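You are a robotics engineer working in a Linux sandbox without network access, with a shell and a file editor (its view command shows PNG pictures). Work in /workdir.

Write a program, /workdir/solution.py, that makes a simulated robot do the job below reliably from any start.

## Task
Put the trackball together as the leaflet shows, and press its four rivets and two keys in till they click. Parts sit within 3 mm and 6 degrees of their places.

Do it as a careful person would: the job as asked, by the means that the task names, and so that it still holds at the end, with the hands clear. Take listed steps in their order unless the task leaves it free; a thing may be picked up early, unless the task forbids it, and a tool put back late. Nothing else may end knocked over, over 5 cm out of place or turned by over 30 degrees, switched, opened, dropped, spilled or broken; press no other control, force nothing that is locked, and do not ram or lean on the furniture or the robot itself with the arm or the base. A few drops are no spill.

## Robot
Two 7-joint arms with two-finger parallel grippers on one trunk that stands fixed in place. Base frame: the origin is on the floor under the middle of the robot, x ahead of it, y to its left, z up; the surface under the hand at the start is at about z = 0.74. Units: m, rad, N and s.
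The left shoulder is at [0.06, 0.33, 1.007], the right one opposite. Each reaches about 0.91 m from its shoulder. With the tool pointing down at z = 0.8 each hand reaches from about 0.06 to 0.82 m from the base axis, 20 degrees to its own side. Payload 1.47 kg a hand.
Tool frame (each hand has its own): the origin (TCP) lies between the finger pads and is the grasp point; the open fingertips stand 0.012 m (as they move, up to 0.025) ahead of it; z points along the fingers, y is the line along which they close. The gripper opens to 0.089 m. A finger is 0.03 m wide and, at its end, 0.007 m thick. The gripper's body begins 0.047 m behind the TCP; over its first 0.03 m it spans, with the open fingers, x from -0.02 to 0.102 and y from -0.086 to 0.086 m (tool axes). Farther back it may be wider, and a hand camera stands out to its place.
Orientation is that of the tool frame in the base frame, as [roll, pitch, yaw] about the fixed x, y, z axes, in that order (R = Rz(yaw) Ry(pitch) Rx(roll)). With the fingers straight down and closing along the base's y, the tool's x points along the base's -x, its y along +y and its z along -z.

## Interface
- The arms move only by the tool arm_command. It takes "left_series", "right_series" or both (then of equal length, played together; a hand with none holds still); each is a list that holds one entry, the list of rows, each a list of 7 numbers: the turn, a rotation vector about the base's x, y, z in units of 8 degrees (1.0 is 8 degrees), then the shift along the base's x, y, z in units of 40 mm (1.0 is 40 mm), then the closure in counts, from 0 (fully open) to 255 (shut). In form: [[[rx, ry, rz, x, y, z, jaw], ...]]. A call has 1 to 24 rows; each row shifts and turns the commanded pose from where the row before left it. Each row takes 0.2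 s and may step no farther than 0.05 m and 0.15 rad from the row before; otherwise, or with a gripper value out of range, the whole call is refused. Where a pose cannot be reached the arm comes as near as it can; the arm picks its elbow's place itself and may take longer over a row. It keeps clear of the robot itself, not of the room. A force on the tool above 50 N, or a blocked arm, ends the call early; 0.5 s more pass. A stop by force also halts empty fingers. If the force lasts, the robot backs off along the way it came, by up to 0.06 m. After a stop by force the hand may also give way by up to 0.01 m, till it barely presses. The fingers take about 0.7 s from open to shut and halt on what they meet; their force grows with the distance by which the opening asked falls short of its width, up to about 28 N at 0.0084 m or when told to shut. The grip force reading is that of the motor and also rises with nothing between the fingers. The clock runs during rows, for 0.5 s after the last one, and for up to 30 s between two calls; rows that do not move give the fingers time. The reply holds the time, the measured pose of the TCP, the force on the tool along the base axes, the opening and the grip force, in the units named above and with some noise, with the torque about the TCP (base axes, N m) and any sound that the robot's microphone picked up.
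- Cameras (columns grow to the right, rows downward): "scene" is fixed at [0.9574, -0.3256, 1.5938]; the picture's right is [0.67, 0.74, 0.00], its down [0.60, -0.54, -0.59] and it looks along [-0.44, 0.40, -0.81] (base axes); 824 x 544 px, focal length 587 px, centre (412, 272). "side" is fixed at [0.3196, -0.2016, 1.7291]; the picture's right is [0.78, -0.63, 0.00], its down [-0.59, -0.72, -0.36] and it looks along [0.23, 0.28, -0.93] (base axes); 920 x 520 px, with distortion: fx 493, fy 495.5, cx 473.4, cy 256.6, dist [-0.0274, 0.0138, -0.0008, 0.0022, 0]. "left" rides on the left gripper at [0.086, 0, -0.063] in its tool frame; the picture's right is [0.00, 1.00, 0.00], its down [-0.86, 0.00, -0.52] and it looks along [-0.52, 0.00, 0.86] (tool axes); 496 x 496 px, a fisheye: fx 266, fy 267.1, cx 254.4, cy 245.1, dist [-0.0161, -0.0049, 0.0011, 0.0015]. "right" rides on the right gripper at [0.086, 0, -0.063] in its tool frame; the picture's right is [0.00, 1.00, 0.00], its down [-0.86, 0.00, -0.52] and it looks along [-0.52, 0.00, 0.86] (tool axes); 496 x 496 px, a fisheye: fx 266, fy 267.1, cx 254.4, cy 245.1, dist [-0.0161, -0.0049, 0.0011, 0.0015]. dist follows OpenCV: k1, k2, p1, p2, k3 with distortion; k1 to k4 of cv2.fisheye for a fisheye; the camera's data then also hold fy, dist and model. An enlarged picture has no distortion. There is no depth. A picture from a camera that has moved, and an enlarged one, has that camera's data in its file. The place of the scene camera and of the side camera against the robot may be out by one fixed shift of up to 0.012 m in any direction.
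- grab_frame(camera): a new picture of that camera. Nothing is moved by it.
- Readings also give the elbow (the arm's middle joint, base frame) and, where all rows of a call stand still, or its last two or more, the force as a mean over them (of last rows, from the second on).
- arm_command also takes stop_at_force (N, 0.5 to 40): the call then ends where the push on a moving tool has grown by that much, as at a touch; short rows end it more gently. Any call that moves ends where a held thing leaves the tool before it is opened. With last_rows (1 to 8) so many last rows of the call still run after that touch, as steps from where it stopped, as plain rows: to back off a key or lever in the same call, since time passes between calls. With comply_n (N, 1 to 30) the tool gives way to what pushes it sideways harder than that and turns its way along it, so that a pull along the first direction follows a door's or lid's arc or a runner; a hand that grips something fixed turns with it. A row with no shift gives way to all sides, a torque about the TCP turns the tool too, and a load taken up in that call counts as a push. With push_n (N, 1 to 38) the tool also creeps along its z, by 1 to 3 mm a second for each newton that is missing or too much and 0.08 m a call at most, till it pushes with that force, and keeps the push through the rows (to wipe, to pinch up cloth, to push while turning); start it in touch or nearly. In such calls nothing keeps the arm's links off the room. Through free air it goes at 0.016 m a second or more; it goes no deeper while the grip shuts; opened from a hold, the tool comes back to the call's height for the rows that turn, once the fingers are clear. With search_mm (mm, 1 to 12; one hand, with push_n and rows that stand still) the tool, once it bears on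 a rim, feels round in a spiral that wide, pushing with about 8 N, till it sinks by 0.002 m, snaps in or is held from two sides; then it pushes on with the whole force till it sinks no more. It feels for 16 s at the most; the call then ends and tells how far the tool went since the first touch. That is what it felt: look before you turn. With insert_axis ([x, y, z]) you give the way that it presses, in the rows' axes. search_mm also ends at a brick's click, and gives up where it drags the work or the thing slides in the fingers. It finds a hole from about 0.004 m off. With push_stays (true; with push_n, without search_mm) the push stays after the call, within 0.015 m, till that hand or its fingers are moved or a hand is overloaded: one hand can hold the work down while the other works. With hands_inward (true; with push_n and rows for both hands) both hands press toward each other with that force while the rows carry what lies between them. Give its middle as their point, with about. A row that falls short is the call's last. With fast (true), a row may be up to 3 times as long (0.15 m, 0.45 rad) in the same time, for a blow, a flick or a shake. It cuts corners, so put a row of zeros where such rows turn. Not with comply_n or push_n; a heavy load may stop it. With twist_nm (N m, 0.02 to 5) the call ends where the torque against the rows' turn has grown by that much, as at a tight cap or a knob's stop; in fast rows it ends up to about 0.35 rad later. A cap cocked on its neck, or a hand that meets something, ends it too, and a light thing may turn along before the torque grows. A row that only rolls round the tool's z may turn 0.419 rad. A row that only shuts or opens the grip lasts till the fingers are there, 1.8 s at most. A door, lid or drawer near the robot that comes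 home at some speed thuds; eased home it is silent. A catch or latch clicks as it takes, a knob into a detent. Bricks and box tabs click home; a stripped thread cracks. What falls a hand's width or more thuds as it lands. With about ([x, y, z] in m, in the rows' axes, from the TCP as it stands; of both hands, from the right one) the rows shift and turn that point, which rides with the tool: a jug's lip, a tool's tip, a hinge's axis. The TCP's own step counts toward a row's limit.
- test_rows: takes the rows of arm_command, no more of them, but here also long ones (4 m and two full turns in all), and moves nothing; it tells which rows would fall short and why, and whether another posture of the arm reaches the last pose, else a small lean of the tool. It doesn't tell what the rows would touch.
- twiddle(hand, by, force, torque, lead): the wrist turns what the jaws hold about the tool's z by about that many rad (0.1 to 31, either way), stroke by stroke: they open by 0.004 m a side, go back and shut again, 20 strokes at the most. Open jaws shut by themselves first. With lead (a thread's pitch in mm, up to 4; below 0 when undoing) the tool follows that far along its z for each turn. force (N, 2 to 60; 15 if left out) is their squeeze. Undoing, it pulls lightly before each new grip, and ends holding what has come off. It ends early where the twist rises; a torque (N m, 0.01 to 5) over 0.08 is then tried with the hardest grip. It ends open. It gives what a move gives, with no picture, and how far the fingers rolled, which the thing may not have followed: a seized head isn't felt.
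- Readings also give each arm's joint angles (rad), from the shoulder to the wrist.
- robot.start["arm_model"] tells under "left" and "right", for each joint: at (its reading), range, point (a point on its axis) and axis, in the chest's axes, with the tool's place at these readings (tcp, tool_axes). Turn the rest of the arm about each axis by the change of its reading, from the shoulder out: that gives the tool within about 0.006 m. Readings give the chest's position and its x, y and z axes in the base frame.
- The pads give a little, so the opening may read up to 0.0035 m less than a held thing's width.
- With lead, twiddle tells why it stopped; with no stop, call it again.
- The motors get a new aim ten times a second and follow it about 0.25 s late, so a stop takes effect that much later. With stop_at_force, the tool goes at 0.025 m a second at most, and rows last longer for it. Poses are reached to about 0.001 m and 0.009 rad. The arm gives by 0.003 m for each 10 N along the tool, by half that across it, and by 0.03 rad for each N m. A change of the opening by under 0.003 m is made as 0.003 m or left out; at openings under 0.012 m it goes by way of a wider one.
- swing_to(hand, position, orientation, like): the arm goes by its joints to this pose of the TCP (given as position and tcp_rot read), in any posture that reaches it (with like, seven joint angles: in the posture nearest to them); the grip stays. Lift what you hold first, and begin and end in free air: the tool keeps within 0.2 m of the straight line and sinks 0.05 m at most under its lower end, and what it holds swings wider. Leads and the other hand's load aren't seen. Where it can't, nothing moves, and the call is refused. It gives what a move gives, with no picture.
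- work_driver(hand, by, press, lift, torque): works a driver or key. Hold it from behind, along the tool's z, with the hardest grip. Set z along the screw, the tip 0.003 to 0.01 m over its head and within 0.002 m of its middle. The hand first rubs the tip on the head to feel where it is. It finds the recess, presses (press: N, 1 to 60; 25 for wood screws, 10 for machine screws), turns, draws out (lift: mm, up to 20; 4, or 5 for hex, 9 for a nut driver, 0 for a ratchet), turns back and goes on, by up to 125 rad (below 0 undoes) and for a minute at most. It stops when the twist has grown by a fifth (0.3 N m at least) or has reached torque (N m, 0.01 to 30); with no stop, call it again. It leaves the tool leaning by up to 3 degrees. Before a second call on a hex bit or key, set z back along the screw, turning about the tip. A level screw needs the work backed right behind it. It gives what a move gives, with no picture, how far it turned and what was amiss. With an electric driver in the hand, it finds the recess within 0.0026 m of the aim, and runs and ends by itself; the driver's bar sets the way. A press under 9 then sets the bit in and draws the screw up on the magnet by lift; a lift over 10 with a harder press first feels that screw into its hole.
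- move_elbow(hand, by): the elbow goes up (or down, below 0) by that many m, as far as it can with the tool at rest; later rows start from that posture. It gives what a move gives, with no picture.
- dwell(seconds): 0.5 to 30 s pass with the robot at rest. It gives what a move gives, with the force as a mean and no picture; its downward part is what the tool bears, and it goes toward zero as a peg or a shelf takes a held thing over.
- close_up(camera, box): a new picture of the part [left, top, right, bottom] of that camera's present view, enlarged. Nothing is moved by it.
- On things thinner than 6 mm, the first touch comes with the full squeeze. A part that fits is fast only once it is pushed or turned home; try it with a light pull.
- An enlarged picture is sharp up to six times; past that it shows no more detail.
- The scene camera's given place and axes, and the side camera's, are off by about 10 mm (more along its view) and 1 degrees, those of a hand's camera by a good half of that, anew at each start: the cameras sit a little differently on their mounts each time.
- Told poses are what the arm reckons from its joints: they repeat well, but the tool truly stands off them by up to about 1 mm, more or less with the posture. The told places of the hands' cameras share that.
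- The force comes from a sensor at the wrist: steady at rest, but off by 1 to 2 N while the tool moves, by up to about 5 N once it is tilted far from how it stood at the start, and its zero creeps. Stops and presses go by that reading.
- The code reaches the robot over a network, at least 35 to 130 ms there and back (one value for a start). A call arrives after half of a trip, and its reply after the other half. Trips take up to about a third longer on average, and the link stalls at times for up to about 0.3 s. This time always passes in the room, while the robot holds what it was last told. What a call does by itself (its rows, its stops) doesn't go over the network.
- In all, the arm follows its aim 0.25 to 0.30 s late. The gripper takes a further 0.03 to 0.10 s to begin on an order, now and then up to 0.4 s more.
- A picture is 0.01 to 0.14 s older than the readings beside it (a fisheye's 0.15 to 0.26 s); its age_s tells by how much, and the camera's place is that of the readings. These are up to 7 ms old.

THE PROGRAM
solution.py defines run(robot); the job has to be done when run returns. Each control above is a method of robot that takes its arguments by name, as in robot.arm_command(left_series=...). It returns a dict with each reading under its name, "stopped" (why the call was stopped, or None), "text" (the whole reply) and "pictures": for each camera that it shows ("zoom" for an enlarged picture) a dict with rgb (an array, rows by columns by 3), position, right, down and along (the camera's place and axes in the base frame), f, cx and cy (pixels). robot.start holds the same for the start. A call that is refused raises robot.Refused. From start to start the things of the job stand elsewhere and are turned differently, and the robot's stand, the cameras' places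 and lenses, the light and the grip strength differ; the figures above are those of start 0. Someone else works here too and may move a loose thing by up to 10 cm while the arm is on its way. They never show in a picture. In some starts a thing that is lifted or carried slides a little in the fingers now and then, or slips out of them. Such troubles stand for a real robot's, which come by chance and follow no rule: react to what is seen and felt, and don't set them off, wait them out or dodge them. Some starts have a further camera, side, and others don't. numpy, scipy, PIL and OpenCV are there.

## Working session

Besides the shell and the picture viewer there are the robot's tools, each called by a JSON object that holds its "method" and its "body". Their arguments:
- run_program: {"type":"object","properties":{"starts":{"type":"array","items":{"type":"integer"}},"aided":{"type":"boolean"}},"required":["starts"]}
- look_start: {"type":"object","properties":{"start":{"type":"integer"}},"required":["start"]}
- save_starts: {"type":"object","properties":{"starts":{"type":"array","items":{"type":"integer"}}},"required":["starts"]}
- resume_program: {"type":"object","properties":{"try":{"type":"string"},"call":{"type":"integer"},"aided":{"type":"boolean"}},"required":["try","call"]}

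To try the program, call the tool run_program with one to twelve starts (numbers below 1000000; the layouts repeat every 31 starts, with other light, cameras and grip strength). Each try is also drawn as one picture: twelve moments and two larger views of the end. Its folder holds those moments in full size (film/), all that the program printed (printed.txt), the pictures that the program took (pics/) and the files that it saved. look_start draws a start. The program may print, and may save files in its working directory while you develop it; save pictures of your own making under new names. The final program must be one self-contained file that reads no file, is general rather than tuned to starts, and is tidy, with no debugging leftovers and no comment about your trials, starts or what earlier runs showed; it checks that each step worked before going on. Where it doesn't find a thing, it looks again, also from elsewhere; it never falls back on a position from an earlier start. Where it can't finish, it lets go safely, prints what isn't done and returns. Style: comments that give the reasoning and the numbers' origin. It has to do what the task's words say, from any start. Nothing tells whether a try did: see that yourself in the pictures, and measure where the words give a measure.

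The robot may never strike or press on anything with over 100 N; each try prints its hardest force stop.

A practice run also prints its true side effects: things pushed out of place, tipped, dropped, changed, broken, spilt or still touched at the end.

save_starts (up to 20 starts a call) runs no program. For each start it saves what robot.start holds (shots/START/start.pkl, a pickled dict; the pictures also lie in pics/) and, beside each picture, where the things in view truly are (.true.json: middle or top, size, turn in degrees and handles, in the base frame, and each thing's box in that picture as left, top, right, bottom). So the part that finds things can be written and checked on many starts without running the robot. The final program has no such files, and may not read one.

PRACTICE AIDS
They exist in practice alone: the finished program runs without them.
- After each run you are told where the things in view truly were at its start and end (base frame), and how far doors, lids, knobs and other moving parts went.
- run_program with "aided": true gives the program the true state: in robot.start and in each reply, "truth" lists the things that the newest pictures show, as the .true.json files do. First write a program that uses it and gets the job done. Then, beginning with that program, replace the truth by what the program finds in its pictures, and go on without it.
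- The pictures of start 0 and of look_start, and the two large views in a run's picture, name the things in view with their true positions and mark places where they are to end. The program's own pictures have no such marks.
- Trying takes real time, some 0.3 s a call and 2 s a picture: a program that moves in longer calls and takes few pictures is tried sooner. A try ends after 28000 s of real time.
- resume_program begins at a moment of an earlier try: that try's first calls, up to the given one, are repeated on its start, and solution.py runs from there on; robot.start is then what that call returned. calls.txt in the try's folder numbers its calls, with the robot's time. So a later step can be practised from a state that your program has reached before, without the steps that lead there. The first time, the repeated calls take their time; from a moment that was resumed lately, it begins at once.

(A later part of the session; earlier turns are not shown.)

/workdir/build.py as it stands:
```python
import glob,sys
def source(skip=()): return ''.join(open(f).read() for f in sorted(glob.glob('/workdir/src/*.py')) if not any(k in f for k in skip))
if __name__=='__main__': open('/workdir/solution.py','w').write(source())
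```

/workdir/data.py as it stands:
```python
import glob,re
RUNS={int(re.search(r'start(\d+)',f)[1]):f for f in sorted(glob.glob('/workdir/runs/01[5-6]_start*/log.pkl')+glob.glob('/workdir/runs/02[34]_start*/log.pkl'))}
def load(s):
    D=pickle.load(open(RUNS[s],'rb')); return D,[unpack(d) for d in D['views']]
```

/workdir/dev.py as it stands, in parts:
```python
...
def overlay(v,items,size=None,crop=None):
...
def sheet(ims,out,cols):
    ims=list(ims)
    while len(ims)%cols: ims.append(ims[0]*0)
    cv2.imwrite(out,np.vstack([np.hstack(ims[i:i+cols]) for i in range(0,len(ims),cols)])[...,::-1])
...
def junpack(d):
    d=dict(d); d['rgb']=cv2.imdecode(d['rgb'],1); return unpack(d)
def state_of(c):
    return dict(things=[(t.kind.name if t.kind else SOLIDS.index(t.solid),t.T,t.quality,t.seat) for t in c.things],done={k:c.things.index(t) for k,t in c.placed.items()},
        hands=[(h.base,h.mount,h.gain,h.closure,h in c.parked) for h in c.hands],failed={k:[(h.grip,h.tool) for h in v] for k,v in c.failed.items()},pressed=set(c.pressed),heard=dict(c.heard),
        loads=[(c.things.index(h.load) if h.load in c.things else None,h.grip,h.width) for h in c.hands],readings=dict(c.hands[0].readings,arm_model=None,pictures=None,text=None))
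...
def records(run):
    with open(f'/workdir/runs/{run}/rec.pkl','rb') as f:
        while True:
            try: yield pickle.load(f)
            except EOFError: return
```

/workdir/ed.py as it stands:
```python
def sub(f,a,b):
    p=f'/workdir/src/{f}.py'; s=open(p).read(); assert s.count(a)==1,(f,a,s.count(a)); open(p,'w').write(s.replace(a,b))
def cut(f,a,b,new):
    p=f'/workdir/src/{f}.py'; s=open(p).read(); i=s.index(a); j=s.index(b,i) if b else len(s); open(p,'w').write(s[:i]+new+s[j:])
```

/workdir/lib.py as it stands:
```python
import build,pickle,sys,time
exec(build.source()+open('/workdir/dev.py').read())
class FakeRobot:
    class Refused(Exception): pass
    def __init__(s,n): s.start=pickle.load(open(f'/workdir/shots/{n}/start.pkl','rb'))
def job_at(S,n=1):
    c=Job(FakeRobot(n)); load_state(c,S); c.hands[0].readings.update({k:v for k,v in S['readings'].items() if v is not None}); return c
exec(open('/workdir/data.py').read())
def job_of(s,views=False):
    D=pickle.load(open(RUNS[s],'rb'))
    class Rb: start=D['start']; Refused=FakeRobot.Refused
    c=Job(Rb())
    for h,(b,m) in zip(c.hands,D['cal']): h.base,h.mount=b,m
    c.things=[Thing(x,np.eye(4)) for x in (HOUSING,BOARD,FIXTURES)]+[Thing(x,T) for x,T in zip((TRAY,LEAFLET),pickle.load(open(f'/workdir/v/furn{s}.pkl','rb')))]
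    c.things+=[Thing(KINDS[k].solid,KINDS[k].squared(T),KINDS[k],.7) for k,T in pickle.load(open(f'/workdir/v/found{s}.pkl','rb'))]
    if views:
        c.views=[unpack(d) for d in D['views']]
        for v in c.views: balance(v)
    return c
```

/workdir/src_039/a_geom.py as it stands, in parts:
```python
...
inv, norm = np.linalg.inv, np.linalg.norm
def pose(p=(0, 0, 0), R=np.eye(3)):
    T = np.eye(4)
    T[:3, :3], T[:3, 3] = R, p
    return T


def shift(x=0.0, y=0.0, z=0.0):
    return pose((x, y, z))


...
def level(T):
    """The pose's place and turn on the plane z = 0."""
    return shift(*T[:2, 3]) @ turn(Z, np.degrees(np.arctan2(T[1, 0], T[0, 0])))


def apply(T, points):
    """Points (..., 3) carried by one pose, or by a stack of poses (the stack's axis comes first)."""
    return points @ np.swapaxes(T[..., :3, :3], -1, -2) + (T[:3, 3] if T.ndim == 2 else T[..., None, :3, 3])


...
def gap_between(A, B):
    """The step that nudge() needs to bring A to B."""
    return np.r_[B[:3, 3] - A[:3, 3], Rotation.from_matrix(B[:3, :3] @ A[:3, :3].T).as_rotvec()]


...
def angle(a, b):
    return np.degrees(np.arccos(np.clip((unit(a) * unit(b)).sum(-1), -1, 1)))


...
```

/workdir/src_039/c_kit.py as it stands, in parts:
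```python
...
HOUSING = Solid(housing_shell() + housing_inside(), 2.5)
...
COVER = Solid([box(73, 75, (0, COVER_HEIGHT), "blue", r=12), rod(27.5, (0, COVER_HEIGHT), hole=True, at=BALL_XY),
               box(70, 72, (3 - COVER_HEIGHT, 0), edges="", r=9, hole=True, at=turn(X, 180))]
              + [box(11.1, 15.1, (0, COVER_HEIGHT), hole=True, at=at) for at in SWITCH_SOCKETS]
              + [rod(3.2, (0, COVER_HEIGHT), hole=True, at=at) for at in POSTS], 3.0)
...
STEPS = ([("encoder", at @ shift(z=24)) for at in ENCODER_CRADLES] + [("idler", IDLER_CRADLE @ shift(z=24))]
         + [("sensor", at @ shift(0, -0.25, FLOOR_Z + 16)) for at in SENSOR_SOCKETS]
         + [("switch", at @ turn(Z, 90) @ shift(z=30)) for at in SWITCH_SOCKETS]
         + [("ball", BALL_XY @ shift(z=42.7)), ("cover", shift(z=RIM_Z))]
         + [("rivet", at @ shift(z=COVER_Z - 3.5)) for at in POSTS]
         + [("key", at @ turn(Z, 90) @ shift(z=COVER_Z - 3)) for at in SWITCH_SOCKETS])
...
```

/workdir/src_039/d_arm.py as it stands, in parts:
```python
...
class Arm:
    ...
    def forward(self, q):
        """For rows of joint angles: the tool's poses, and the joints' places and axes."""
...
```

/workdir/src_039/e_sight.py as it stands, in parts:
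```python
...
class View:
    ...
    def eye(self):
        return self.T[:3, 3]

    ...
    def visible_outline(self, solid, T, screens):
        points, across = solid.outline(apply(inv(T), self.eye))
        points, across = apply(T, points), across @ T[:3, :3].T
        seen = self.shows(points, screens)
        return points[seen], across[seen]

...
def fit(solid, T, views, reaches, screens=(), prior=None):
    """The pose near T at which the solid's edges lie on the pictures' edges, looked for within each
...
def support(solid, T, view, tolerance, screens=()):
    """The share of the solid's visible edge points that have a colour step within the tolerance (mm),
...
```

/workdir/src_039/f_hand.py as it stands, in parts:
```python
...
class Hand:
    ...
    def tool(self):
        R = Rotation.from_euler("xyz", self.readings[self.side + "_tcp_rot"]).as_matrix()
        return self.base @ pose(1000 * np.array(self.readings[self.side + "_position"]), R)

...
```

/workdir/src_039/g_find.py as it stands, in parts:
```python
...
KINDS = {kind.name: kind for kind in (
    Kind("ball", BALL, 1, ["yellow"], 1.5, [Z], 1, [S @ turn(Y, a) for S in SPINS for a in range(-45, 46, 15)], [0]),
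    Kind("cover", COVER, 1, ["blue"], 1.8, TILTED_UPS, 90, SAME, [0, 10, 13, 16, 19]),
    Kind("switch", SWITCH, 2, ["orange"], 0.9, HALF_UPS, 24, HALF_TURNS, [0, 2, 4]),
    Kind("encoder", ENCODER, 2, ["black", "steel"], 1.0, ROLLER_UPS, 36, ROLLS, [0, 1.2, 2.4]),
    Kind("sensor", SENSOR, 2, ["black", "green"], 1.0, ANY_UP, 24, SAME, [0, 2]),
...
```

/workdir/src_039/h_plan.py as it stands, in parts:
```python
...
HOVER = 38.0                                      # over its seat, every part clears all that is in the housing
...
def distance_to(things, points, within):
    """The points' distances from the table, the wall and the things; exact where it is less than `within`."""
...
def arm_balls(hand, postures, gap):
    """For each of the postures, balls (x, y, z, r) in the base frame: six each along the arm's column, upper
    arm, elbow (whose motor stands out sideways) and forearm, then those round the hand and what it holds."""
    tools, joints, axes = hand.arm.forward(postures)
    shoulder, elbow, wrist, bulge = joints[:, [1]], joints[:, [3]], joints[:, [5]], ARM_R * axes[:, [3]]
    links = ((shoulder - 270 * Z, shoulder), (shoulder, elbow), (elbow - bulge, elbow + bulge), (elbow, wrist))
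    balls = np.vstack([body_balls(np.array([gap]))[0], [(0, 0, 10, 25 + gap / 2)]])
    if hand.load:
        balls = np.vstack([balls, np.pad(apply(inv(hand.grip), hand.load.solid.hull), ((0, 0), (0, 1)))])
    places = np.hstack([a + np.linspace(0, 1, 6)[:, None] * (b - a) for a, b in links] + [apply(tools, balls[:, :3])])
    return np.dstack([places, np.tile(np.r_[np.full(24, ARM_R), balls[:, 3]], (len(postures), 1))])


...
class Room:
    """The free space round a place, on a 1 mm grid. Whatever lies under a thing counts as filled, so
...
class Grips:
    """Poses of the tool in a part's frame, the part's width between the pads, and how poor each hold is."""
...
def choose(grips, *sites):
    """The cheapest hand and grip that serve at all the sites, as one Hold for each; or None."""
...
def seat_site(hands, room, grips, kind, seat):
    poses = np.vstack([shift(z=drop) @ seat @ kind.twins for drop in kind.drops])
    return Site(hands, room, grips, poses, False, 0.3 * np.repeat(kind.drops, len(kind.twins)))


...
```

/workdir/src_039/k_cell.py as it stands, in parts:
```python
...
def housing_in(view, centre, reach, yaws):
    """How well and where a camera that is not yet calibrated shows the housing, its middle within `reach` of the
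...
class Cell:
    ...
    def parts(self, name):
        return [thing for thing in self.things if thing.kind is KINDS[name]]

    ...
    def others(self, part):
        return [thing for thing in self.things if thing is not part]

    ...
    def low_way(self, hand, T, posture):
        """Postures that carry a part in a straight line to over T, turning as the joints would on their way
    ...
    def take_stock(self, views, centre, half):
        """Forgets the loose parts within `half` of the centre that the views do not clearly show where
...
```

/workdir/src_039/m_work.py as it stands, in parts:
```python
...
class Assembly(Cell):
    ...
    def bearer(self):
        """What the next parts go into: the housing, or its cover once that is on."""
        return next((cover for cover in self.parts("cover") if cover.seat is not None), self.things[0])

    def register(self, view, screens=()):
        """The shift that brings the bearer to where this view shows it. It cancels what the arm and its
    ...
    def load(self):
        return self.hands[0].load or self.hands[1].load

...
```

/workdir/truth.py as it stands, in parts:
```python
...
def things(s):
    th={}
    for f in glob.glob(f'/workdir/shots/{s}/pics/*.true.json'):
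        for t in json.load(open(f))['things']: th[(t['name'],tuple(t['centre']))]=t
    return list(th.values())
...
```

View /workdir/v/m.png

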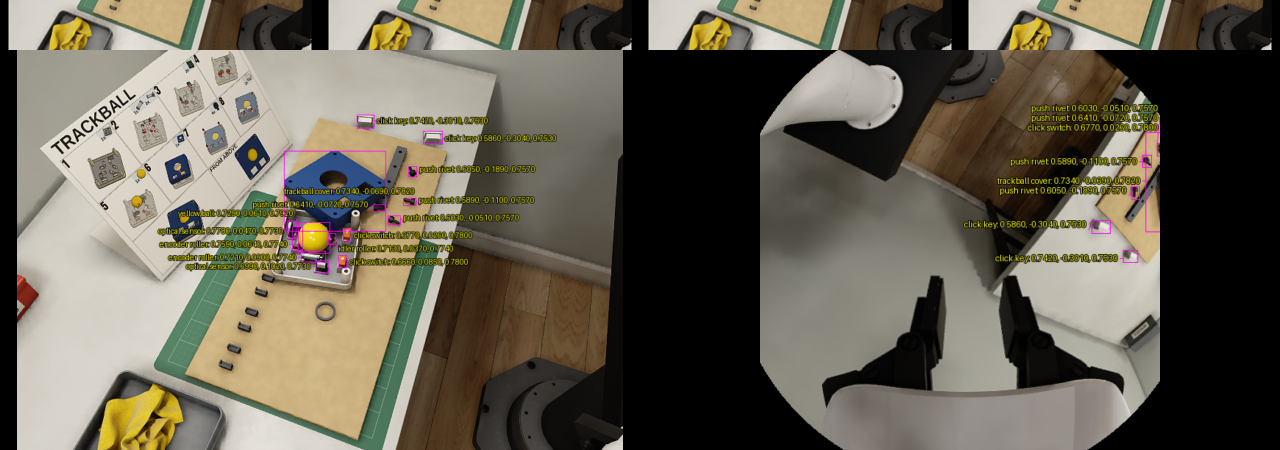

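```bash
cd /workdir && cat > t65.py <<'EOF'
from lib import *
R=list(records('039_start98')); k=[i for i,r in enumerate(R) if r['tag']=='take'][-1]; r=R[k]
c=job_at(r['state']); h=c.hands[1]; part=h.load; print(part.kind.name,h.tool[:3,3],k)
seat=c.seat(8); g=Grips([(h.grip,h.width,0)]); hold=choose(g,seat_site([h],Room(c.others(part),seat[:3,3]),g,part.kind,seat))[0]
q=c.low_way(h,shift(z=HOVER-hold.pose[2,3]+seat[2,3])@hold.tool,hold.posture)
for T in h.base@h.arm.forward(np.vstack(np.linspace(q[:-1],q[1:],4,axis=1)))[0]:
    P=apply(T@inv(h.grip),COVER.face[:,:3]); print(apply(T,25*Z).round(),P[:,2].min().round(),distance_to(c.others(part),P,50).min().round(1))
print({k:len(K.solid.face) for k,K in KINDS.items()},{k:len(K.solid.hull) for k,K in KINDS.items()})
EOF
python3 t65.py
```

```text
cover [   4.3  -157.11   86.17] 51
[  13. -157.   79.] 46.0 11.7
[   7. -140.   81.] 47.0 -2.1
[   1. -122.   83.] 48.0 6.2
[  -6. -105.   85.] 49.0 0.3
[  -6. -105.   85.] 49.0 0.3
[-12. -88.  85.] 48.0 -14.2
[-19. -70.  85.] 47.0 -17.7
[-25. -53.  85.] 47.0 -3.7
[-25. -53.  85.] 47.0 -3.7
[-31. -35.  96.] 60.0 10.8
[-37. -18. 107.] 73.0 18.6
[-43.  -0. 118.] 86.0 31.8
{'ball': 400, 'cover': 2185, 'switch': 354, 'encoder': 721, 'sensor': 619, 'rivet': 485, 'idler': 442, 'key': 650} {'ball': 400, 'cover': 48, 'switch': 56, 'encoder': 336, 'sensor': 40, 'rivet': 192, 'idler': 240, 'key': 64}
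```

```bash
cd /workdir && cat > e7.py <<'EOF'
from ed import *
sub('h_plan','''        balls = np.vstack([balls, np.pad(apply(inv(hand.grip), hand.load.solid.hull), ((0, 0), (0, 1)))])''',
'''        balls = np.vstack([balls, np.pad(apply(inv(hand.grip), hand.load.solid.face[::3, :3]), ((0, 0), (0, 1)))])''')
EOF
PYTHONPATH=. python3 e7.py; python3 t65.py | head -14; cat > t66.py <<'EOF'
from lib import *
R=list(records('039_start98')); ks=[i for i,r in enumerate(R) if r['tag']=='stock' and i>51]
for k in ks[:3]:
    r=R[k]; c=job_at(r['pre']); views=[junpack(v) for v in r['views']]; t0=time.process_time()
    q,T=max((housing_in(v,18*Z,70,range(-20,21,4)) for v in views[:4]),key=lambda r:r[0]); T=fit(HOUSING,T,views,(3,2,1.5,1,0.7))
    print(k,len(views),q,gap_between(np.eye(4),T)*[1,1,1,57,57,57],time.process_time()-t0)
    for t in c.things[:3]: t.T=level(T)
    for p in c.placed.values(): p.T=level(T)@p.T
    c.take_stock(views,r['centre'],r['half'])
    for p in c.parts('cover'): print('cover',p.middle,p.quality,angle(p.T[:3,2],Z),p.T[:3,2])
    if c.parts('cover'): pickle.dump(state_of(c),open('v/lean_cover.pkl','wb'))
    sheet([overlay(v,[(p.solid,p.T) for p in c.parts('cover')+c.things[:1]],400)[:400] for v in views[:4]] if len(views)==4 else [np.zeros((9,9,3),'u1')],f'v/m{k}.png',4)
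EOF
python3 t66.py
```

```text
cover [   4.3  -157.11   86.17] 51
[  13. -157.  111.] 78.0 27.9
[   7. -140.  113.] 80.0 26.3
[   1. -122.  115.] 83.0 29.3
[  -6. -105.  117.] 85.0 23.0
[  -6. -105.  117.] 85.0 23.0
[-12. -87. 117.] 84.0 15.5
[-18. -70. 117.] 83.0 14.4
[-25. -53. 117.] 82.0 19.6
[-25. -53. 117.] 82.0 19.6
[-31. -35. 120.] 86.0 32.9
[-37. -18. 123.] 90.0 35.7
[-43.  -0. 126.] 94.0 39.8
{'ball': 400, 'cover': 2185, 'switch': 354, 'encoder': 721, 'sensor': 619, 'rivet': 485, 'idler': 442, 'key': 650} {'ball': 400, 'cover': 48, 'switch': 56, 'encoder': 336, 'sensor': 40, 'rivet': 192, 'idler': 240, 'key': 64}
52 4 0.624908064351252 [ 1.12 23.5   0.19 -0.01 -0.04 10.38] 4.797475988
cover [  14.5  -109.36   32.15] 0.8614722728396484 8.831692294250152 [ 0.03 -0.15  0.99]
53 8 0.5854425602884322 [ 0.89 23.61  0.05 -0.04 -0.01 10.39] 4.956123198999999
cover [  14.23 -109.24   31.95] 0.807757244170749 8.952255253978414 [ 0.03 -0.15  0.99]
55 4 0.6166178288976042 [ 1.31 23.56  0.23 -0.   -0.05 10.37] 3.6253147489999993
cover [  14.59 -109.3    31.98] 0.8323963700840055 8.859238857104463 [ 0.03 -0.15  0.99]
```

```bash
cd /workdir && for s in 122 96 135 110 95 99 109; do echo "#### $s"; grep -n -B4 -A1 "^Step" runs/039_start$s/log.txt | grep -v "register\|^--" | cut -c1-200; done; grep -c REFUSED runs/039_*/log.txt | tr '\n' ' '; grep -h "CONTACT\|thud" runs/039_*/log.txt | cut -c1-150
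```

```text
#### 122
16-    [156] 4.0 FORCE tip [-133.3, -56.8, 8.7] gap 35.6
17-  laid down [-145.0, -60.0, 7.9] lean 0 
18-== 2 idler 1 t 240 call 158 cpu 74 MB 275
19-  took idler [-145.0, -60.0, 7.9] right 34.2 gap 43.2 lean 0 cost 1.8 match 0.41 of 0.72 off [0.6, 1.0, -0.0] pic 7 the idler is not where it was
20:Step 3, put in the idler: the idler is not where it was.
21-  stock 4 gone [] new idl[-141,-59,8]0.72/0
94-  held [0.6, -0.3, 0.4, 0.0, 0.4, -0.0] 0.95 pic 42
96-  feel True 29 drop 7.0 lean 61 | 0.0,0.6,15.8~ -0.9,-0.9,15.7 -1.0,0.2,15.8~ 0.1,0.1,15.5 .. !-2.1,-2.3,11.9~ -2.0,-2.0,12.7 -2.2,-2.3,11.8 !-2.3,-2.5,11.4~
97-  audit 8:0.88/1.2,0.3,0 9:0.86/0.7,1.6,0 10:0.87/0.7,1.4,1 11:0.86/0.9,1.8,1 12:0.88/0.6,9.7,3 base [1.5, 0.4, -0.0] pic 43
98:Step 13, put in the rivet: not in its place: rivet.
99-  stock 4 gone [] new 
102-  held [1.4, 0.9, 0.8, 0.1, -0.8, -0.1] 0.79 pic 45
104-  feel True 23 drop 5.0 lean 29 | 0.2,0.4,14.9~ -1.0,-0.5,15.0 1.5,-0.4,14.8~ -0.9,-0.1,15.1 .. -1.3,1.3,14.8~ 1.9,1.2,14.8 -0.5,-1.6,13.2~ -1.4,-1.7,9.1
105-  audit 8:0.88/0.5,0.4,0 9:0.85/0.5,1.6,1 10:0.88/0.8,1.6,1 11:0.83/0.7,1.6,1 12:0.87/1.3,9.7,14 base [1.0, -0.1, -0.1] pic 46
106:Step 13, put in the rivet: not in its place: rivet.
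107-  stock 4 gone [] new 
#### 96
100-== 13 key 0 t 1114 call 608 cpu 345 MB 509
101-  took key [-110.2, -334.5, 5.5] right 28 gap 28.1 lean 16 cost 2.0 match 0.72 of 0.66 off [-0.5, 0.0, 0.1] pic 42 
102-  held [-0.8, -0.5, -0.8, 4.1, -1.9, -0.2] 0.73 pic 43
104:Step 14, put in the key: the key would not go in as it was held.
105-    [637] 4.0 FORCE tip [-115.9, -328.8, 6.8] gap 28.1
#### 135
11-  laid down [-120.2, 288.0, 10.2] lean 22 
12-== 1 encoder 1 t 187 call 127 cpu 66 MB 285
13-    [137]  the held thing left the tool; the commanded pose is now the measured o tip [-121.0, 279.3, 42.8] gap 0.0
14-  took encoder [-117.3, 286.3, 10.6] left 41.1 gap 0.0 lean 7 cost 2.0 match 0.78 of 0.68 off [1.0, 0.7, 0.0] pic 4 the encoder is not rightly in the fingers
15:Step 2, put in the encoder: the encoder is not rightly in the fingers.
16-  stock 4 gone [] new enc[-109,307,11]0.71/7
58-  audit 0:0.78/0.6,-0.1,0 1:0.73/0.4,0.0,1 2:0.73/0.4,-0.0,2 3:0.75/0.8,-0.3,1 4:0.75/0.7,-0.0,1 5:0.77/0.6,0.3,0 6:0.78/0.4,0.5,1 7:0.90/0.0,-0.3,0 base [0.3, 0.3, 0.1] pic 25
59-== 8 cover 0 t 626 call 385 cpu 126 MB 498
60-  took cover [30.0, -205.2, 16.6] right 29.8 gap 28.7 lean 20 cost 2.7 match 0.87 of 0.83 off [-0.1, -0.3, 0.2] pic 26 
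61-  held [0.0, 0.0, 0.0, 0.0, 0.0, 0.0] 0.31 pic 27
62:Step 9, put in the cover: the cover cannot be made out in the fingers.
63-    [410] 4.0 FORCE tip [-13.8, -204.7, 41.9] gap 29.0
#### 110
42-  took switch [-59.8, 329.0, 1.1] left 12 gap 11.8 lean 21 cost 2.3 match 0.76 of 0.75 off [0.0, -0.1, 0.0] pic 19 
43-  laid down [-53.3, 276.3, 10.0] lean 30 
44-== 6 switch 1 t 527 call 315 cpu 245 MB 495
45-  took switch [-53.3, 276.3, 10.0] right 12 gap 20.7 lean 60 cost 4.2 match 0.57 of 0.75 off [-0.4, 0.2, 0.0] pic 20 the switch is not where it was
46:Step 7, put in the switch: the switch is not where it was.
47-  stock 4 gone [] new swi[-52,280,11]0.70/90
76-  took rivet [-82.2, -99.7, 6.8] left 14.0 gap 13.7 lean 41 cost 5.4 match 0.89 of 0.78 off [-0.1, 0.5, 0.0] pic 34 
77-  laid down [-130.4, -73.6, 5.5] lean 57 
78-== 10 rivet 1 t 904 call 507 cpu 384 MB 495
79-  took rivet [-130.4, -73.6, 5.5] right 14.0 gap 13.7 lean 53 cost 5.3 match 0.82 of 0.78 off [-0.9, 0.5, 0.0] pic 35 
80:Step 11, put in the rivet: the right arm did not get there (stopped (right hand): the held thing left the tool; the commanded pose is now the measured one).
81-  stock 4 gone [] new riv[-102,-42,6]0.69/72
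#### 95
75-  took rivet [-140.9, -285.4, 7.0] right 14.0 gap 13.7 lean 0 cost 3.0 match 0.85 of 0.79 off [-0.6, 0.7, 0.0] pic 36 
76-  laid down [5.4, -226.4, 5.5] lean 17 
77-== 12 rivet 1 t 804 call 507 cpu 170 MB 467
78-  took rivet [5.4, -226.4, 5.5] left 14.0 gap 0.0 lean 43 cost 5.3 match 0.82 of 0.79 off [2.1, 1.0, -0.0] pic 37 the rivet is not rightly in the fingers
79:Step 13, put in the rivet: the rivet is not rightly in the fingers.
80-  stock 4 gone [] new riv[11,-232,6]0.67/72
100-  feel True 2 drop 6.0 lean 1 | 0.6,0.0,10.6~ 0.2,0.2,5.5~
101-  audit 8:0.88/0.1,0.3,0 9:0.83/0.8,0.5,1 10:0.82/0.6,0.5,1 11:0.86/0.2,0.6,2 12:0.84/0.3,0.6,1 13:0.69/0.4,3.0,3 base [0.3, -0.1, -0.2] pic 43
102-== 14 key 0 t 1034 call 635 cpu 199 MB 467
103-  took key [-140.9, -144.1, 9.8] right 28 gap 0.0 lean 1 cost 1.9 match 0.69 of 0.67 off [-0.4, 0.6, 0.0] pic 44 the key is not rightly in the fingers
104:Step 15, put in the key: the key is not rightly in the fingers.
105-  stock 4 gone [] new key[-118,-68,10]0.68/1
#### 99
51-  took cover [48.0, -246.2, 16.8] right 40.5 gap 39.1 lean 20 cost 2.9 match 0.87 of 0.86 off [-0.7, 0.3, -0.1] pic 24 
52-  laid down [35.0, -195.0, 0.0] lean 20 
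53-== 8 cover 1 t 538 call 351 cpu 104 MB 488
54-  took cover [35.0, -195.0, 16.5] right 29.8 gap 37.1 lean 20 cost 3.0 match 0.91 of 0.86 off [-1.9, 0.4, -0.0] pic 25 the cover is not where it was
55:Step 9, put in the cover: the cover is not where it was.
56-  stock 4 gone [] new cov[33,-195,16]0.86/0
101-== 12 rivet 0 t 992 call 595 cpu 214 MB 488
102-    [602] HEARD snap tip [75.6, 58.6, 67.7]
103-== 13 key 0 t 1011 call 603 cpu 215 MB 488
104-  took key [-121.0, -233.2, 9.7] right 28 gap 0.0 lean 2 cost 1.9 match 0.72 of 0.69 off [-0.3, 0.8, 0.0] pic 43 the key is not rightly in the fingers
105:Step 14, put in the key: the key is not rightly in the fingers.
106-  stock 4 gone [] new key[-141,-175,10]0.68/1
#### 109
30-  feel True 7 drop 0.0 lean 15 | -0.2,1.0,5.8 0.6,-1.2,5.5 -0.4,0.4,5.6 0.6,-0.8,5.8 -0.1,0.0,5.8 0.3,0.2,3.3~ 0.5,0.0,-0.3~
31-  audit 0:0.81/0.1,-0.1,2 1:0.80/0.5,0.0,1 2:0.84/0.1,-0.1,1 3:0.76/0.6,-0.3,1 4:0.77/0.7,-0.2,2 base [-0.2, 0.1, -0.0] pic 14
32-== 5 switch 0 t 358 call 245 cpu 70 MB 478
33-  took switch [-163.1, 182.1, 10.4] left 12 gap 0.0 lean 1 cost 1.6 match 0.85 of 0.77 off [-0.5, -0.0, -0.0] pic 15 the switch is not rightly in the fingers
34:Step 6, put in the switch: the switch is not rightly in the fingers.
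35-  stock 4 gone [] new swi[-139,126,10]0.71/0
runs/039_start107/log.txt:0 runs/039_start108/log.txt:0 runs/039_start109/log.txt:0 runs/039_start110/log.txt:0 runs/039_start122/log.txt:1 runs/039_start135/log.txt:0 runs/039_start94/log.txt:0 runs/039_start95/log.txt:0 runs/039_start96/log.txt:0 runs/039_start97/log.txt:0 runs/039_start98/log.txt:0 runs/039_start99/log.txt:0 
```

```bash
cd /workdir && sed -n 88,118p runs/039_start122/log.txt | cut -c1-220; cat > pic.py <<'EOF'
import cv2,numpy as np,sys
def pic(run,n):
    im=cv2.imread(f'runs/{run}/steps{n//20}.jpg'); k=n%20; return im[k//5*300:k//5*300+300,k%5*300:k%5*300+300]
ims=[pic(a.split(':')[0].replace('/','_start'),int(n)) for a in sys.argv[1:] for n in a.split(':')[1].split(',')]
while len(ims)%5: ims.append(ims[0]*0)
cv2.imwrite('v/m.png',np.vstack([np.hstack(ims[i:i+5]) for i in range(0,len(ims),5)]))
EOF
python3 pic.py 039/122:42,43,44,45,46,47,48 039/135:27 039/96:43 039/95:37; python3 - <<'EOF'
from lib import *
for r in records('039_start122'):
    if r['tag']=='feel' and r['kind']=='rivet' and len(r['dabs'])>10:
        print(r['side'],r['home'][:3,3],r['home'][:3,2],r['sight'],r['drop'])
        print(' '.join(f"{'!' if f>10 else ''}{p[0]:.1f},{p[1]:.1f},{p[2]:.1f}{'' if s else '~'}" for f,s,p,_,F in r['dabs']))
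EOF
```

```text
  audit 8:0.88/0.4,0.4,0 9:0.87/0.1,1.7,1 10:0.87/0.6,1.6,2 11:0.86/0.6,1.7,1 base [0.9, -0.4, -0.1] pic 39
== 12 rivet 0 t 913 call 561 cpu 203 MB 493
  took rivet [-47.1, -114.3, 6.9] right 14.0 gap 13.6 lean 0 cost 3.1 match 0.93 of 0.8 off [0.1, 0.0, 0.0] pic 40 
  laid down [4.6, -148.6, 5.5] lean 17 
== 12 rivet 1 t 962 call 580 cpu 225 MB 493
  took rivet [4.6, -148.6, 5.5] right 14.0 gap 13.6 lean 13 cost 6.4 match 0.86 of 0.8 off [0.5, -0.1, 0.0] pic 41 
  held [0.6, -0.3, 0.4, 0.0, 0.4, -0.0] 0.95 pic 42
  register [3.9, 1.6, -0.7, -0.2]
  feel True 29 drop 7.0 lean 61 | 0.0,0.6,15.8~ -0.9,-0.9,15.7 -1.0,0.2,15.8~ 0.1,0.1,15.5 .. !-2.1,-2.3,11.9~ -2.0,-2.0,12.7 -2.2,-2.3,11.8 !-2.3,-2.5,11.4~
  audit 8:0.88/1.2,0.3,0 9:0.86/0.7,1.6,0 10:0.87/0.7,1.4,1 11:0.86/0.9,1.8,1 12:0.88/0.6,9.7,3 base [1.5, 0.4, -0.0] pic 43
Step 13, put in the rivet: not in its place: rivet.
  stock 4 gone [] new 
== 12 rivet 2 t 1096 call 653 cpu 244 MB 493
  took rivet [62.1, 63.0, 63.1] left 14.0 gap 14.0 lean 28 cost 3.2 match 0.92 of 0.88 off [-0.5, 0.3, -0.0] pic 44 
  held [1.4, 0.9, 0.8, 0.1, -0.8, -0.1] 0.79 pic 45
  register [2.9, 0.3, 0.4, -0.1]
  feel True 23 drop 5.0 lean 29 | 0.2,0.4,14.9~ -1.0,-0.5,15.0 1.5,-0.4,14.8~ -0.9,-0.1,15.1 .. -1.3,1.3,14.8~ 1.9,1.2,14.8 -0.5,-1.6,13.2~ -1.4,-1.7,9.1
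  audit 8:0.88/0.5,0.4,0 9:0.85/0.5,1.6,1 10:0.88/0.8,1.6,1 11:0.83/0.7,1.6,1 12:0.87/1.3,9.7,14 base [1.0, -0.1, -0.1] pic 46
Step 13, put in the rivet: not in its place: rivet.
  stock 4 gone [] new 
== 12 rivet 3 t 1224 call 726 cpu 251 MB 493
  took rivet [63.3, 62.5, 63.2] right 14.0 gap 14.0 lean 26 cost 4.3 match 0.9 of 0.87 off [0.6, -0.8, 0.0] pic 47 
  held [0.3, 0.0, 0.3, -0.4, -0.5, 0.3] 0.89 pic 48
  register [-0.2, -0.3, 0.1, -0.1]
  feel True 2 drop 3.0 lean 40 | 0.0,-0.5,12.4~ -0.9,-0.0,1.9~
  audit 8:0.88/0.7,0.4,0 9:0.86/0.1,1.7,1 10:0.88/0.2,1.4,1 11:0.85/0.4,1.8,1 12:0.86/0.8,1.6,1 base [1.2, -0.4, -0.0] pic 49
== 9 rivet 0 t 1265 call 755 cpu 255 MB 493
    [760] HEARD snap tip [-60.6, -62.9, 65.5]
    [760] 22 FORCE tip [-60.6, -62.9, 65.5] gap 0.0
== 10 rivet 0 t 1277 call 761 cpu 256 MB 493
    [768] HEARD snap tip [-59.3, 62.4, 65.5]
right [51.39 72.69 77.99] [ 0.75 -0.44 -0.49] [ 0.84 -0.51 -0.18] 7.0
0.5,-0.7,18.8~ 0.3,0.5,15.8~ -1.3,-0.3,15.7 -0.8,0.7,15.8~ 0.1,0.0,15.5 -1.7,0.3,15.7~ -2.2,1.8,15.8 0.8,-1.2,15.8~ -1.3,1.9,15.8 0.1,-1.2,15.9~ 1.3,-0.5,15.7 -2.1,0.8,15.7~ -0.3,0.8,15.8 -1.6,-1.0,14.7~ 2.1,1.3,15.7 1.9,-1.0,15.8~ 0.4,1.2,15.9 -3.2,1.0,16.0 0.2,-0.9,15.8~ -1.7,2.1,15.9 0.2,1.9,15.6~ -3.1,-1.4,12.7 -2.9,-1.0,12.8 !-2.5,-0.7,12.7~ -2.8,-1.0,12.5 -3.2,-1.1,11.8 !-3.0,-0.9,11.9~ -2.8,-0.7,12.7 -3.1,-0.9,11.8 !-3.3,-0.9,11.4~
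left [65.01 63.46 86.63] [ 0.47 -0.12 -0.87] [ 0.78 -0.18 -0.6 ] 5.0
0.8,-0.4,17.3~ 0.3,0.3,14.9~ -1.1,-0.3,15.0 1.4,-0.7,14.8~ -0.9,0.1,15.1 0.5,-0.4,14.9~ -1.3,0.9,14.8 1.5,0.6,14.9~ 0.2,-1.1,14.9 0.2,1.6,14.9 2.1,-1.4,14.9~ -2.4,0.7,13.9 2.3,-0.4,14.8 -0.2,0.6,15.0~ -1.2,-0.7,15.0 -2.8,-0.5,12.2~ -3.0,-0.7,10.9 !-2.7,-0.8,10.1~ 0.2,0.0,14.0 3.6,1.7,14.8 -1.0,1.5,14.8~ 2.1,0.7,14.8 -0.8,-1.5,13.2~ -1.7,-1.4,9.1
```

View /workdir/v/m.png

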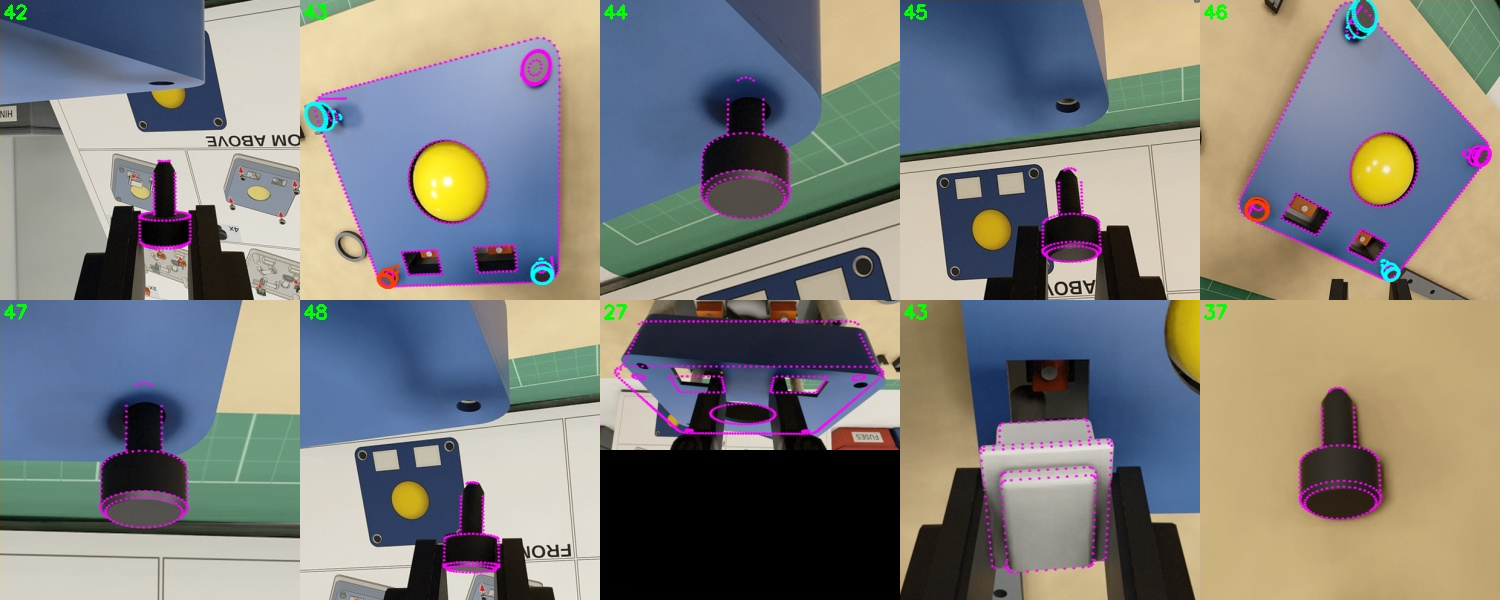

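```bash
cd /workdir && cat > t67.py <<'EOF'
from lib import *
import glob
rows=[]
for f in sorted(glob.glob('runs/03[459]_start*/rec.pkl')):
    run=f.split('/')[1]; last=None
    for k,r in enumerate(records(run)):
        if r['tag']=='grip': last=r
        if r['tag']=='feel' and r['ok'] and last is not None and r['kind'] in('rivet','key','switch','sensor'):
            c=job_at(last['state']); h=[h for h in c.hands if h.load][0]; v=junpack(last['view'])
            home=r['home']; seatT=home@inv(r['grip']); end=r['dabs'][-1][2]
            name=r['kind']; seats=[c.seat(s) for s in range(15) if STEPS[s][0]==name]; seat=min(seats,key=lambda S:norm(S[:3,3]-seatT[:3,3]))
            rows.append(dict(run=run,k=k,kind=name,side=r['side'],state=last['state'],view=last['view'],seat=seat,reg=seatT[:3,3]-seat[:3,3],end=end,n=len(r['dabs'])-1,sight=r['sight']))
pickle.dump(rows,open('/tmp/reg.pkl','wb'))
for kind in('rivet','key','switch','sensor'):
    R=[r for r in rows if r['kind']==kind]; a=np.array([r['end'][:2] for r in R]); b=np.array([(r['end']+r['reg'])[:2] for r in R])
    print(kind,len(R),'with reg',np.percentile(norm(a,axis=1),[50,75,90,97]),'without',np.percentile(norm(b,axis=1),[50,75,90,97]))
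for r in rows:
    if r['n']>6 or norm(r['reg'][:2])>1.9: print(r['run'][:3],r['run'][9:],r['k'],r['kind'],r['side'][0],r['seat'][:2,3].round(),'n',r['n'],'reg',r['reg'].round(1),'end',r['end'].round(1),'sight',r['sight'])
EOF
python3 t67.py
```

```text
rivet 127 with reg [0.62 0.98 1.63 2.32] without [0.89 1.16 1.64 2.55]
key 61 with reg [0.63 0.89 1.17 1.52] without [0.82 1.08 1.42 1.7 ]
switch 69 with reg [0.58 0.85 1.13 1.43] without [0.75 1.02 1.33 1.8 ]
sensor 68 with reg [0.62 0.87 1.06 1.35] without [0.81 1.11 1.43 1.81]
034 55 79 key r [-51. -31.] n 10 reg [ 0.5 -0.   0. ] end [0.3 1.1 5.4] sight [ 0.02  0.51 -0.86]
034 57 51 switch l [-51.  30.] n 21 reg [-0.1  0.5 -0. ] end [ 0.2 -1.9  0.3] sight [-0.06  0.89 -0.44]
034 57 94 rivet r [60. 63.] n 7 reg [-0.9  0.1 -0.1] end [ 1.8 -1.4  6. ] sight [ 0.88 -0.44 -0.19]
034 57 108 key r [-51.  30.] n 12 reg [-0.1  0.2  0.1] end [ 0.7 -0.5  5.4] sight [ 0.05 -0.49 -0.87]
034 58 35 sensor l [-15.  43.] n 16 reg [-0.2  0.8  0.1] end [ 0.1 -0.7 -0. ] sight [-0.02 -0.58 -0.81]
034 58 90 rivet r [ 62. -63.] n 6 reg [-0.7 -1.9 -0.1] end [0.3 0.9 5.1] sight [ 0.54  0.56 -0.63]
034 58 107 rivet l [62. 63.] n 20 reg [ 5.4 -4.3  1.1] end [-3.1  2.3  5.4] sight [ 0.83 -0.52 -0.2 ]
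034 60 40 sensor l [-15.  43.] n 8 reg [ 0.2 -0.3  0.2] end [ 0.  -1.   0.2] sight [ 0.02 -0.83 -0.56]
034 61 45 switch r [-52. -30.] n 9 reg [ 1.8 -0.4  0.1] end [-0.6  1.   1. ] sight [-0.03  0.59 -0.8 ]
034 62 127 key r [-50.  30.] n 12 reg [0.1 0.5 0.1] end [-0.3 -1.6  4.6] sight [-0.02 -0.53 -0.84]
034 63 72 rivet r [ 62. -62.] n 11 reg [1.4 0.  0.1] end [-0.3  1.6  6.1] sight [-0.25  0.84 -0.48]
034 63 93 key r [-50.  30.] n 7 reg [-0.3  0.6  0.1] end [-0.5 -0.4  5.1] sight [ 0.01 -0.53 -0.85]
034 65 61 rivet l [ 61. -64.] n 2 reg [1.9 0.8 0.1] end [-0.6  0.1  4.3] sight [ 0.68 -0.2  -0.71]
034 65 81 key r [-50. -30.] n 49 reg [-1.4 -0.4 -0. ] end [1.9 0.1 9.4] sight [-0.   -0.56 -0.83]
034 76 21 sensor l [ 56. -26.] n 8 reg [-0.3  0.2 -0.1] end [-0.8  0.3 -0.4] sight [-0.44  0.01 -0.9 ]
034 76 72 rivet l [ 63. -62.] n 2 reg [0.6 2.1 0.3] end [-0.7 -0.7 10.4] sight [ 0.86  0.48 -0.15]
035 67 44 switch l [-51.  30.] n 8 reg [-0.  -0.2 -0.1] end [-0.1 -1.5  1.5] sight [-0.03  0.54 -0.84]
035 67 71 rivet r [ 60. -64.] n 7 reg [-0.6 -1.2 -0.8] end [0.8 1.8 5.3] sight [ 0.27  0.81 -0.53]
035 69 24 sensor l [-15.  43.] n 8 reg [ 0.   0.3 -0.2] end [-0.6 -0.7  0.3] sight [-0.01 -0.68 -0.74]
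035 69 49 rivet r [-60. -63.] n 12 reg [0.4 0.1 0.2] end [2.3 1.9 4.9] sight [ 0.58  0.64 -0.5 ]
035 70 30 sensor r [-15.  43.] n 9 reg [-0.6  0.3  0. ] end [ 0.2 -0.6 -0.6] sight [-0.02 -0.47 -0.88]
035 72 24 sensor r [-15.  43.] n 18 reg [-0.6 -1.6  0.1] end [0.4 0.1 0.5] sight [-0.02 -0.06 -1.  ]
035 89 26 sensor l [-14.  43.] n 21 reg [ 0.5 -0.3  0.1] end [ 0.4 -1.3 -0.5] sight [-0.02 -0.61 -0.79]
035 89 61 rivet r [-60.  63.] n 10 reg [1.1 4.6 0.4] end [-0.9 -2.1 11. ] sight [ 0.69  0.69 -0.21]
035 89 71 rivet r [ 61. -62.] n 14 reg [ 1.5 -0.   0.3] end [ 1.2 -0.1  6.2] sight [ 0.85  0.47 -0.21]
035 92 44 switch l [-51.  30.] n 25 reg [ 0.2  0.1 -0. ] end [-1.1 -0.7  0.4] sight [-0.02 -0.6  -0.8 ]
035 93 86 key r [-50.  30.] n 16 reg [-0.6 -0.   0. ] end [-1.2 -0.2  4.9] sight [ 0.01 -0.54 -0.84]
039 107 26 sensor l [-14.  43.] n 9 reg [-0.4 -0.3  0.1] end [ 0.3 -0.9 -0.2] sight [-0.02 -0.49 -0.87]
039 107 31 switch l [-50. -30.] n 15 reg [ 0.  -0.3  0.2] end [ 0.8 -0.4 -0.1] sight [-0.03 -0.62 -0.78]
039 107 76 rivet r [61. 63.] n 13 reg [-1.5 -0.2 -0.2] end [ 1.6 -1.2  7.1] sight [ 0.83 -0.51 -0.23]
039 108 19 sensor l [ 55. -27.] n 22 reg [-0.1  0.  -0. ] end [-1.1 -0.7 -0.6] sight [-0.41 -0.01 -0.91]
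039 108 28 sensor l [-15.  43.] n 9 reg [-0.3 -0.1  0. ] end [-0.3 -1.  -0.3] sight [ 0.01 -0.44 -0.9 ]
039 108 53 rivet r [-60. -63.] n 8 reg [ 0.5 -0.4 -0.1] end [1.3 1.3 4.1] sight [ 0.54  0.59 -0.6 ]
039 109 24 sensor l [-15.  43.] n 7 reg [-0.   0.1  0.1] end [ 0.  -0.5 -0.3] sight [-0.   -0.47 -0.88]
039 109 80 key r [-52. -30.] n 8 reg [ 0.6 -0.1  0. ] end [0.6 0.5 5.9] sight [ 0.02 -0.56 -0.83]
039 122 75 rivet r [62. 63.] n 29 reg [ 4.1  1.4 -0.7] end [-3.3 -0.9 11.4] sight [ 0.84 -0.51 -0.18]
039 122 81 rivet l [63. 63.] n 23 reg [3.1 0.2 0.4] end [-1.7 -1.4  9.1] sight [ 0.78 -0.18 -0.6 ]
039 94 24 sensor l [-15.  43.] n 22 reg [ 0.1  0.2 -0. ] end [ 0.6 -1.4  0.1] sight [-0.02 -0.75 -0.66]
039 94 29 switch l [-50. -30.] n 11 reg [0.1 0.  0.1] end [-0.4 -1.4  0.1] sight [-0.01 -0.61 -0.79]
039 95 69 rivet r [61. 62.] n 4 reg [ 3.2  1.1 -0.5] end [-2.3 -0.6 10.6] sight [ 0.83 -0.52 -0.2 ]
039 98 34 switch l [-51.  30.] n 24 reg [ 0.3  0.5 -0.1] end [-0.   0.7  2.1] sight [ 0.03 -0.82 -0.57]
```

```bash
cd /workdir && cat > t68.py <<'EOF'
from lib import *
rows=pickle.load(open('/tmp/reg.pkl','rb')); ims=[]
for r in rows:
    if r['kind']=='rivet' and norm(r['reg'][:2])>2.8:
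        c=job_at(r['state']); h=[h for h in c.hands if h.load][0]; v=junpack(r['view']); b=c.bearer()
        M=c.register(v,[(h.load.solid,h.held)]); print(r['run'],r['k'],gap_between(b.T,M@b.T)*[1,1,1,57,57,57],v.rgb.shape,len(v.visible_outline(b.solid,b.T,())[0]),support(b.solid,b.T,v,0.8),support(b.solid,M@b.T,v,0.8))
        im=overlay(v,[(b.solid,b.T),(b.solid,M@b.T)],500); ims.append(cv2.copyMakeBorder(im[:330],0,max(330-len(im),0),0,0,0))
sheet(ims,'v/m.png',3)
EOF
python3 t68.py; sed -n '/^def fit/,/^def search/p' src/e_sight.py
```

```text
034_start58 107 [ 4.37 -0.35  2.3   0.02  0.01 -0.66] (496, 496, 3) 74 (np.float64(0.21393315074935426), 74) (np.float64(0.7589930946536603), 80)
035_start89 61 [-0.04  3.58  0.35 -0.02  0.03 -0.98] (496, 496, 3) 107 (np.float64(0.7061914795023139), 107) (np.float64(0.8012593108874865), 113)
039_start122 75 [ 3.77  1.53 -0.66 -0.01  0.   -0.31] (496, 496, 3) 75 (np.float64(0.8515182133800534), 75) (np.float64(0.7027991305859927), 78)
039_start122 81 [ 1.97  0.25  0.26  0.   -0.   -0.11] (496, 496, 3) 65 (np.float64(0.7204778931156564), 65) (np.float64(0.6619626190869322), 66)
039_start95 69 [ 2.9   1.32 -0.44 -0.01  0.   -0.27] (496, 496, 3) 74 (np.float64(0.8551404566178168), 74) (np.float64(0.7370780399873104), 78)
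def fit(solid, T, views, reaches, screens=(), prior=None):
    """The pose near T at which the solid's edges lie on the pictures' edges, looked for within each
    of the `reaches` (mm) in turn. Every nearby colour step pulls, and the pull narrows, so that a
    shadow beside the true edge loses out. A prior is a pose and a 6 x 6 weight for gap_between()."""
    hold = 0.05 * np.diag([1, 1, 1] + [solid.radius ** 2] * 3)
    for reach in reaches:
        found = []
        for view in views:
            points, across = view.visible_outline(solid, T, screens)
            if len(points):
                found.append((np.c_[across, np.cross(points - T[:3, 3], across)], *view.edges_near(points, across, reach)))
        if not found:
            break
        J, offsets, strengths = (np.vstack(column) for column in zip(*found))
        wish, weight = (gap_between(T, prior[0]), prior[1]) if prior else (np.zeros(6), 0 * hold)
        step = np.zeros(6)
        for width in reach * np.array([0.5, 0.5, 0.4, 0.4, 0.3, 0.3, 0.25, 0.25]):
            pull = strengths * np.exp(-0.5 * ((offsets - (J @ step)[:, None]) / width) ** 2)
            total = pull.sum(1) + 1e-9
            trust = total / (total + 0.3)
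            step = np.linalg.solve(J.T @ (J * trust[:, None]) + hold + weight,
                                   J.T @ (trust * (pull * offsets).sum(1) / total) + weight @ wish)
        T = nudge(T, step)
    return T


def support(solid, T, view, tolerance, screens=()):
    """The share of the solid's visible edge points that have a colour step within the tolerance (mm),
    and the number of these points."""
    points, across = view.visible_outline(solid, T, screens)
    if not len(points):
        return 0.0, 0
    offsets, strengths = view.edges_near(points, across, 3 * tolerance)
    return (strengths * np.exp(-0.5 * (offsets / tolerance) ** 2)).max(1).mean(), len(points)


SIGHTS, BINS = spread(160), 8


@functools.cache
def template(solid, sight):
    """A fixed number of edge points and of face points, as seen from one of the SIGHTS."""
    eye, count = 400 * SIGHTS[sight], int(40 + 1.5 * solid.radius)
    points, across = solid.outline(eye)
    faces, colours, facing = solid.surface(eye)
    some = np.linspace(0, len(points) - 1, count).astype(int)
    others = np.searchsorted(np.cumsum(facing) / facing.sum(), (np.arange(count) + 0.5) / count)
    return points[some], across[some], faces[others], colours[others]


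def gradients(plan):
    """How clear an edge there is at each pixel (0 to 1), and twice the direction across it."""
    gx, gy = cv2.Sobel(plan, -1, 0, 1) / 4, cv2.Sobel(plan, -1, 1, 0) / 4
    xx, yy, xy = (gx * gx).sum(2), (gy * gy).sum(2), (gx * gy).sum(2)
    contrast = np.hypot(xx - yy, 2 * xy) / (plan.mean(2) + 15) ** 2
    return contrast / (contrast + 0.15 ** 2), np.arctan2(2 * xy, xx - yy)


def edge_maps(plan):
    """For each of BINS directions, how clear an edge runs across that direction at or beside a pixel."""
    strength, heading = gradients(plan)
    return [cv2.dilate(strength * np.maximum(np.cos(heading - 2 * np.pi * k / BINS), 0), np.ones((3, 3)))
            for k in range(BINS)]


def colour_maps(rgb):
    """How well balanced pixels go with each of the COLOURS (0 to 1). The bounds lie between the values
    measured on the parts and those on the board (0, 0.12, 0.22), the mat and the table."""
    def ramp(value, low, high):
        return np.clip((value - low) / (high - low), 0, 1)

    r, g, b = np.moveaxis(np.log(rgb + 8), -1, 0)
    light, red, yellow = np.log((rgb.mean(-1) + 8) / (BOARD_RGB.mean() + 8)), r - g, g - b
    plain = ramp(np.abs(red), 0.2, 0.07) * ramp(np.abs(yellow), 0.24, 0.1)
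    maps = {None: 0.5 + 0 * light,
            "black": ramp(light, -0.45, -1.0) * ramp(np.abs(red), 0.45, 0.25) * ramp(np.abs(yellow), 0.6, 0.35),
            "white": plain * ramp(light, -0.8, -0.2), "steel": plain, "grey": plain * ramp(light, 0.1, -0.2),
            "orange": ramp(red, 0.18, 0.35) * ramp(yellow, 0.2, 0.4), "red": ramp(red, 0.15, 0.35),
            "green": ramp(red, -0.05, -0.25) * ramp(yellow, 0.0, 0.2), "blue": ramp(yellow, -0.1, -0.3),
            "yellow": ramp(yellow, 0.5, 1.0) * ramp(red, 0.4, 0.25)}
    maps["gloss"] = np.maximum(maps["black"], maps["grey"])
    return [maps[colour] for colour in COLOURS]


def tint(solid, T, view, screens=()):
    """The share of the solid's visible surface that has its colours. A small patch of another colour,
    such as a switch's button, counts more than its size: it tells which way round the part lies."""
    points, colours, facing = solid.surface(apply(inv(T), view.eye))
    seen = view.shows(apply(T, points), screens)
    if not seen.any():
        return 0.0
    maps = np.array(colour_maps(view.sample(view.project(apply(T, points[seen]))[None], 1.0)[0]))
    colours, facing = colours[seen], facing[seen]
    return np.average(maps[colours, np.arange(len(colours))], weights=facing / np.bincount(colours, facing)[colours] ** 0.7)


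def search(solid, poses, views, centre, reach, step, tinted=True):
```

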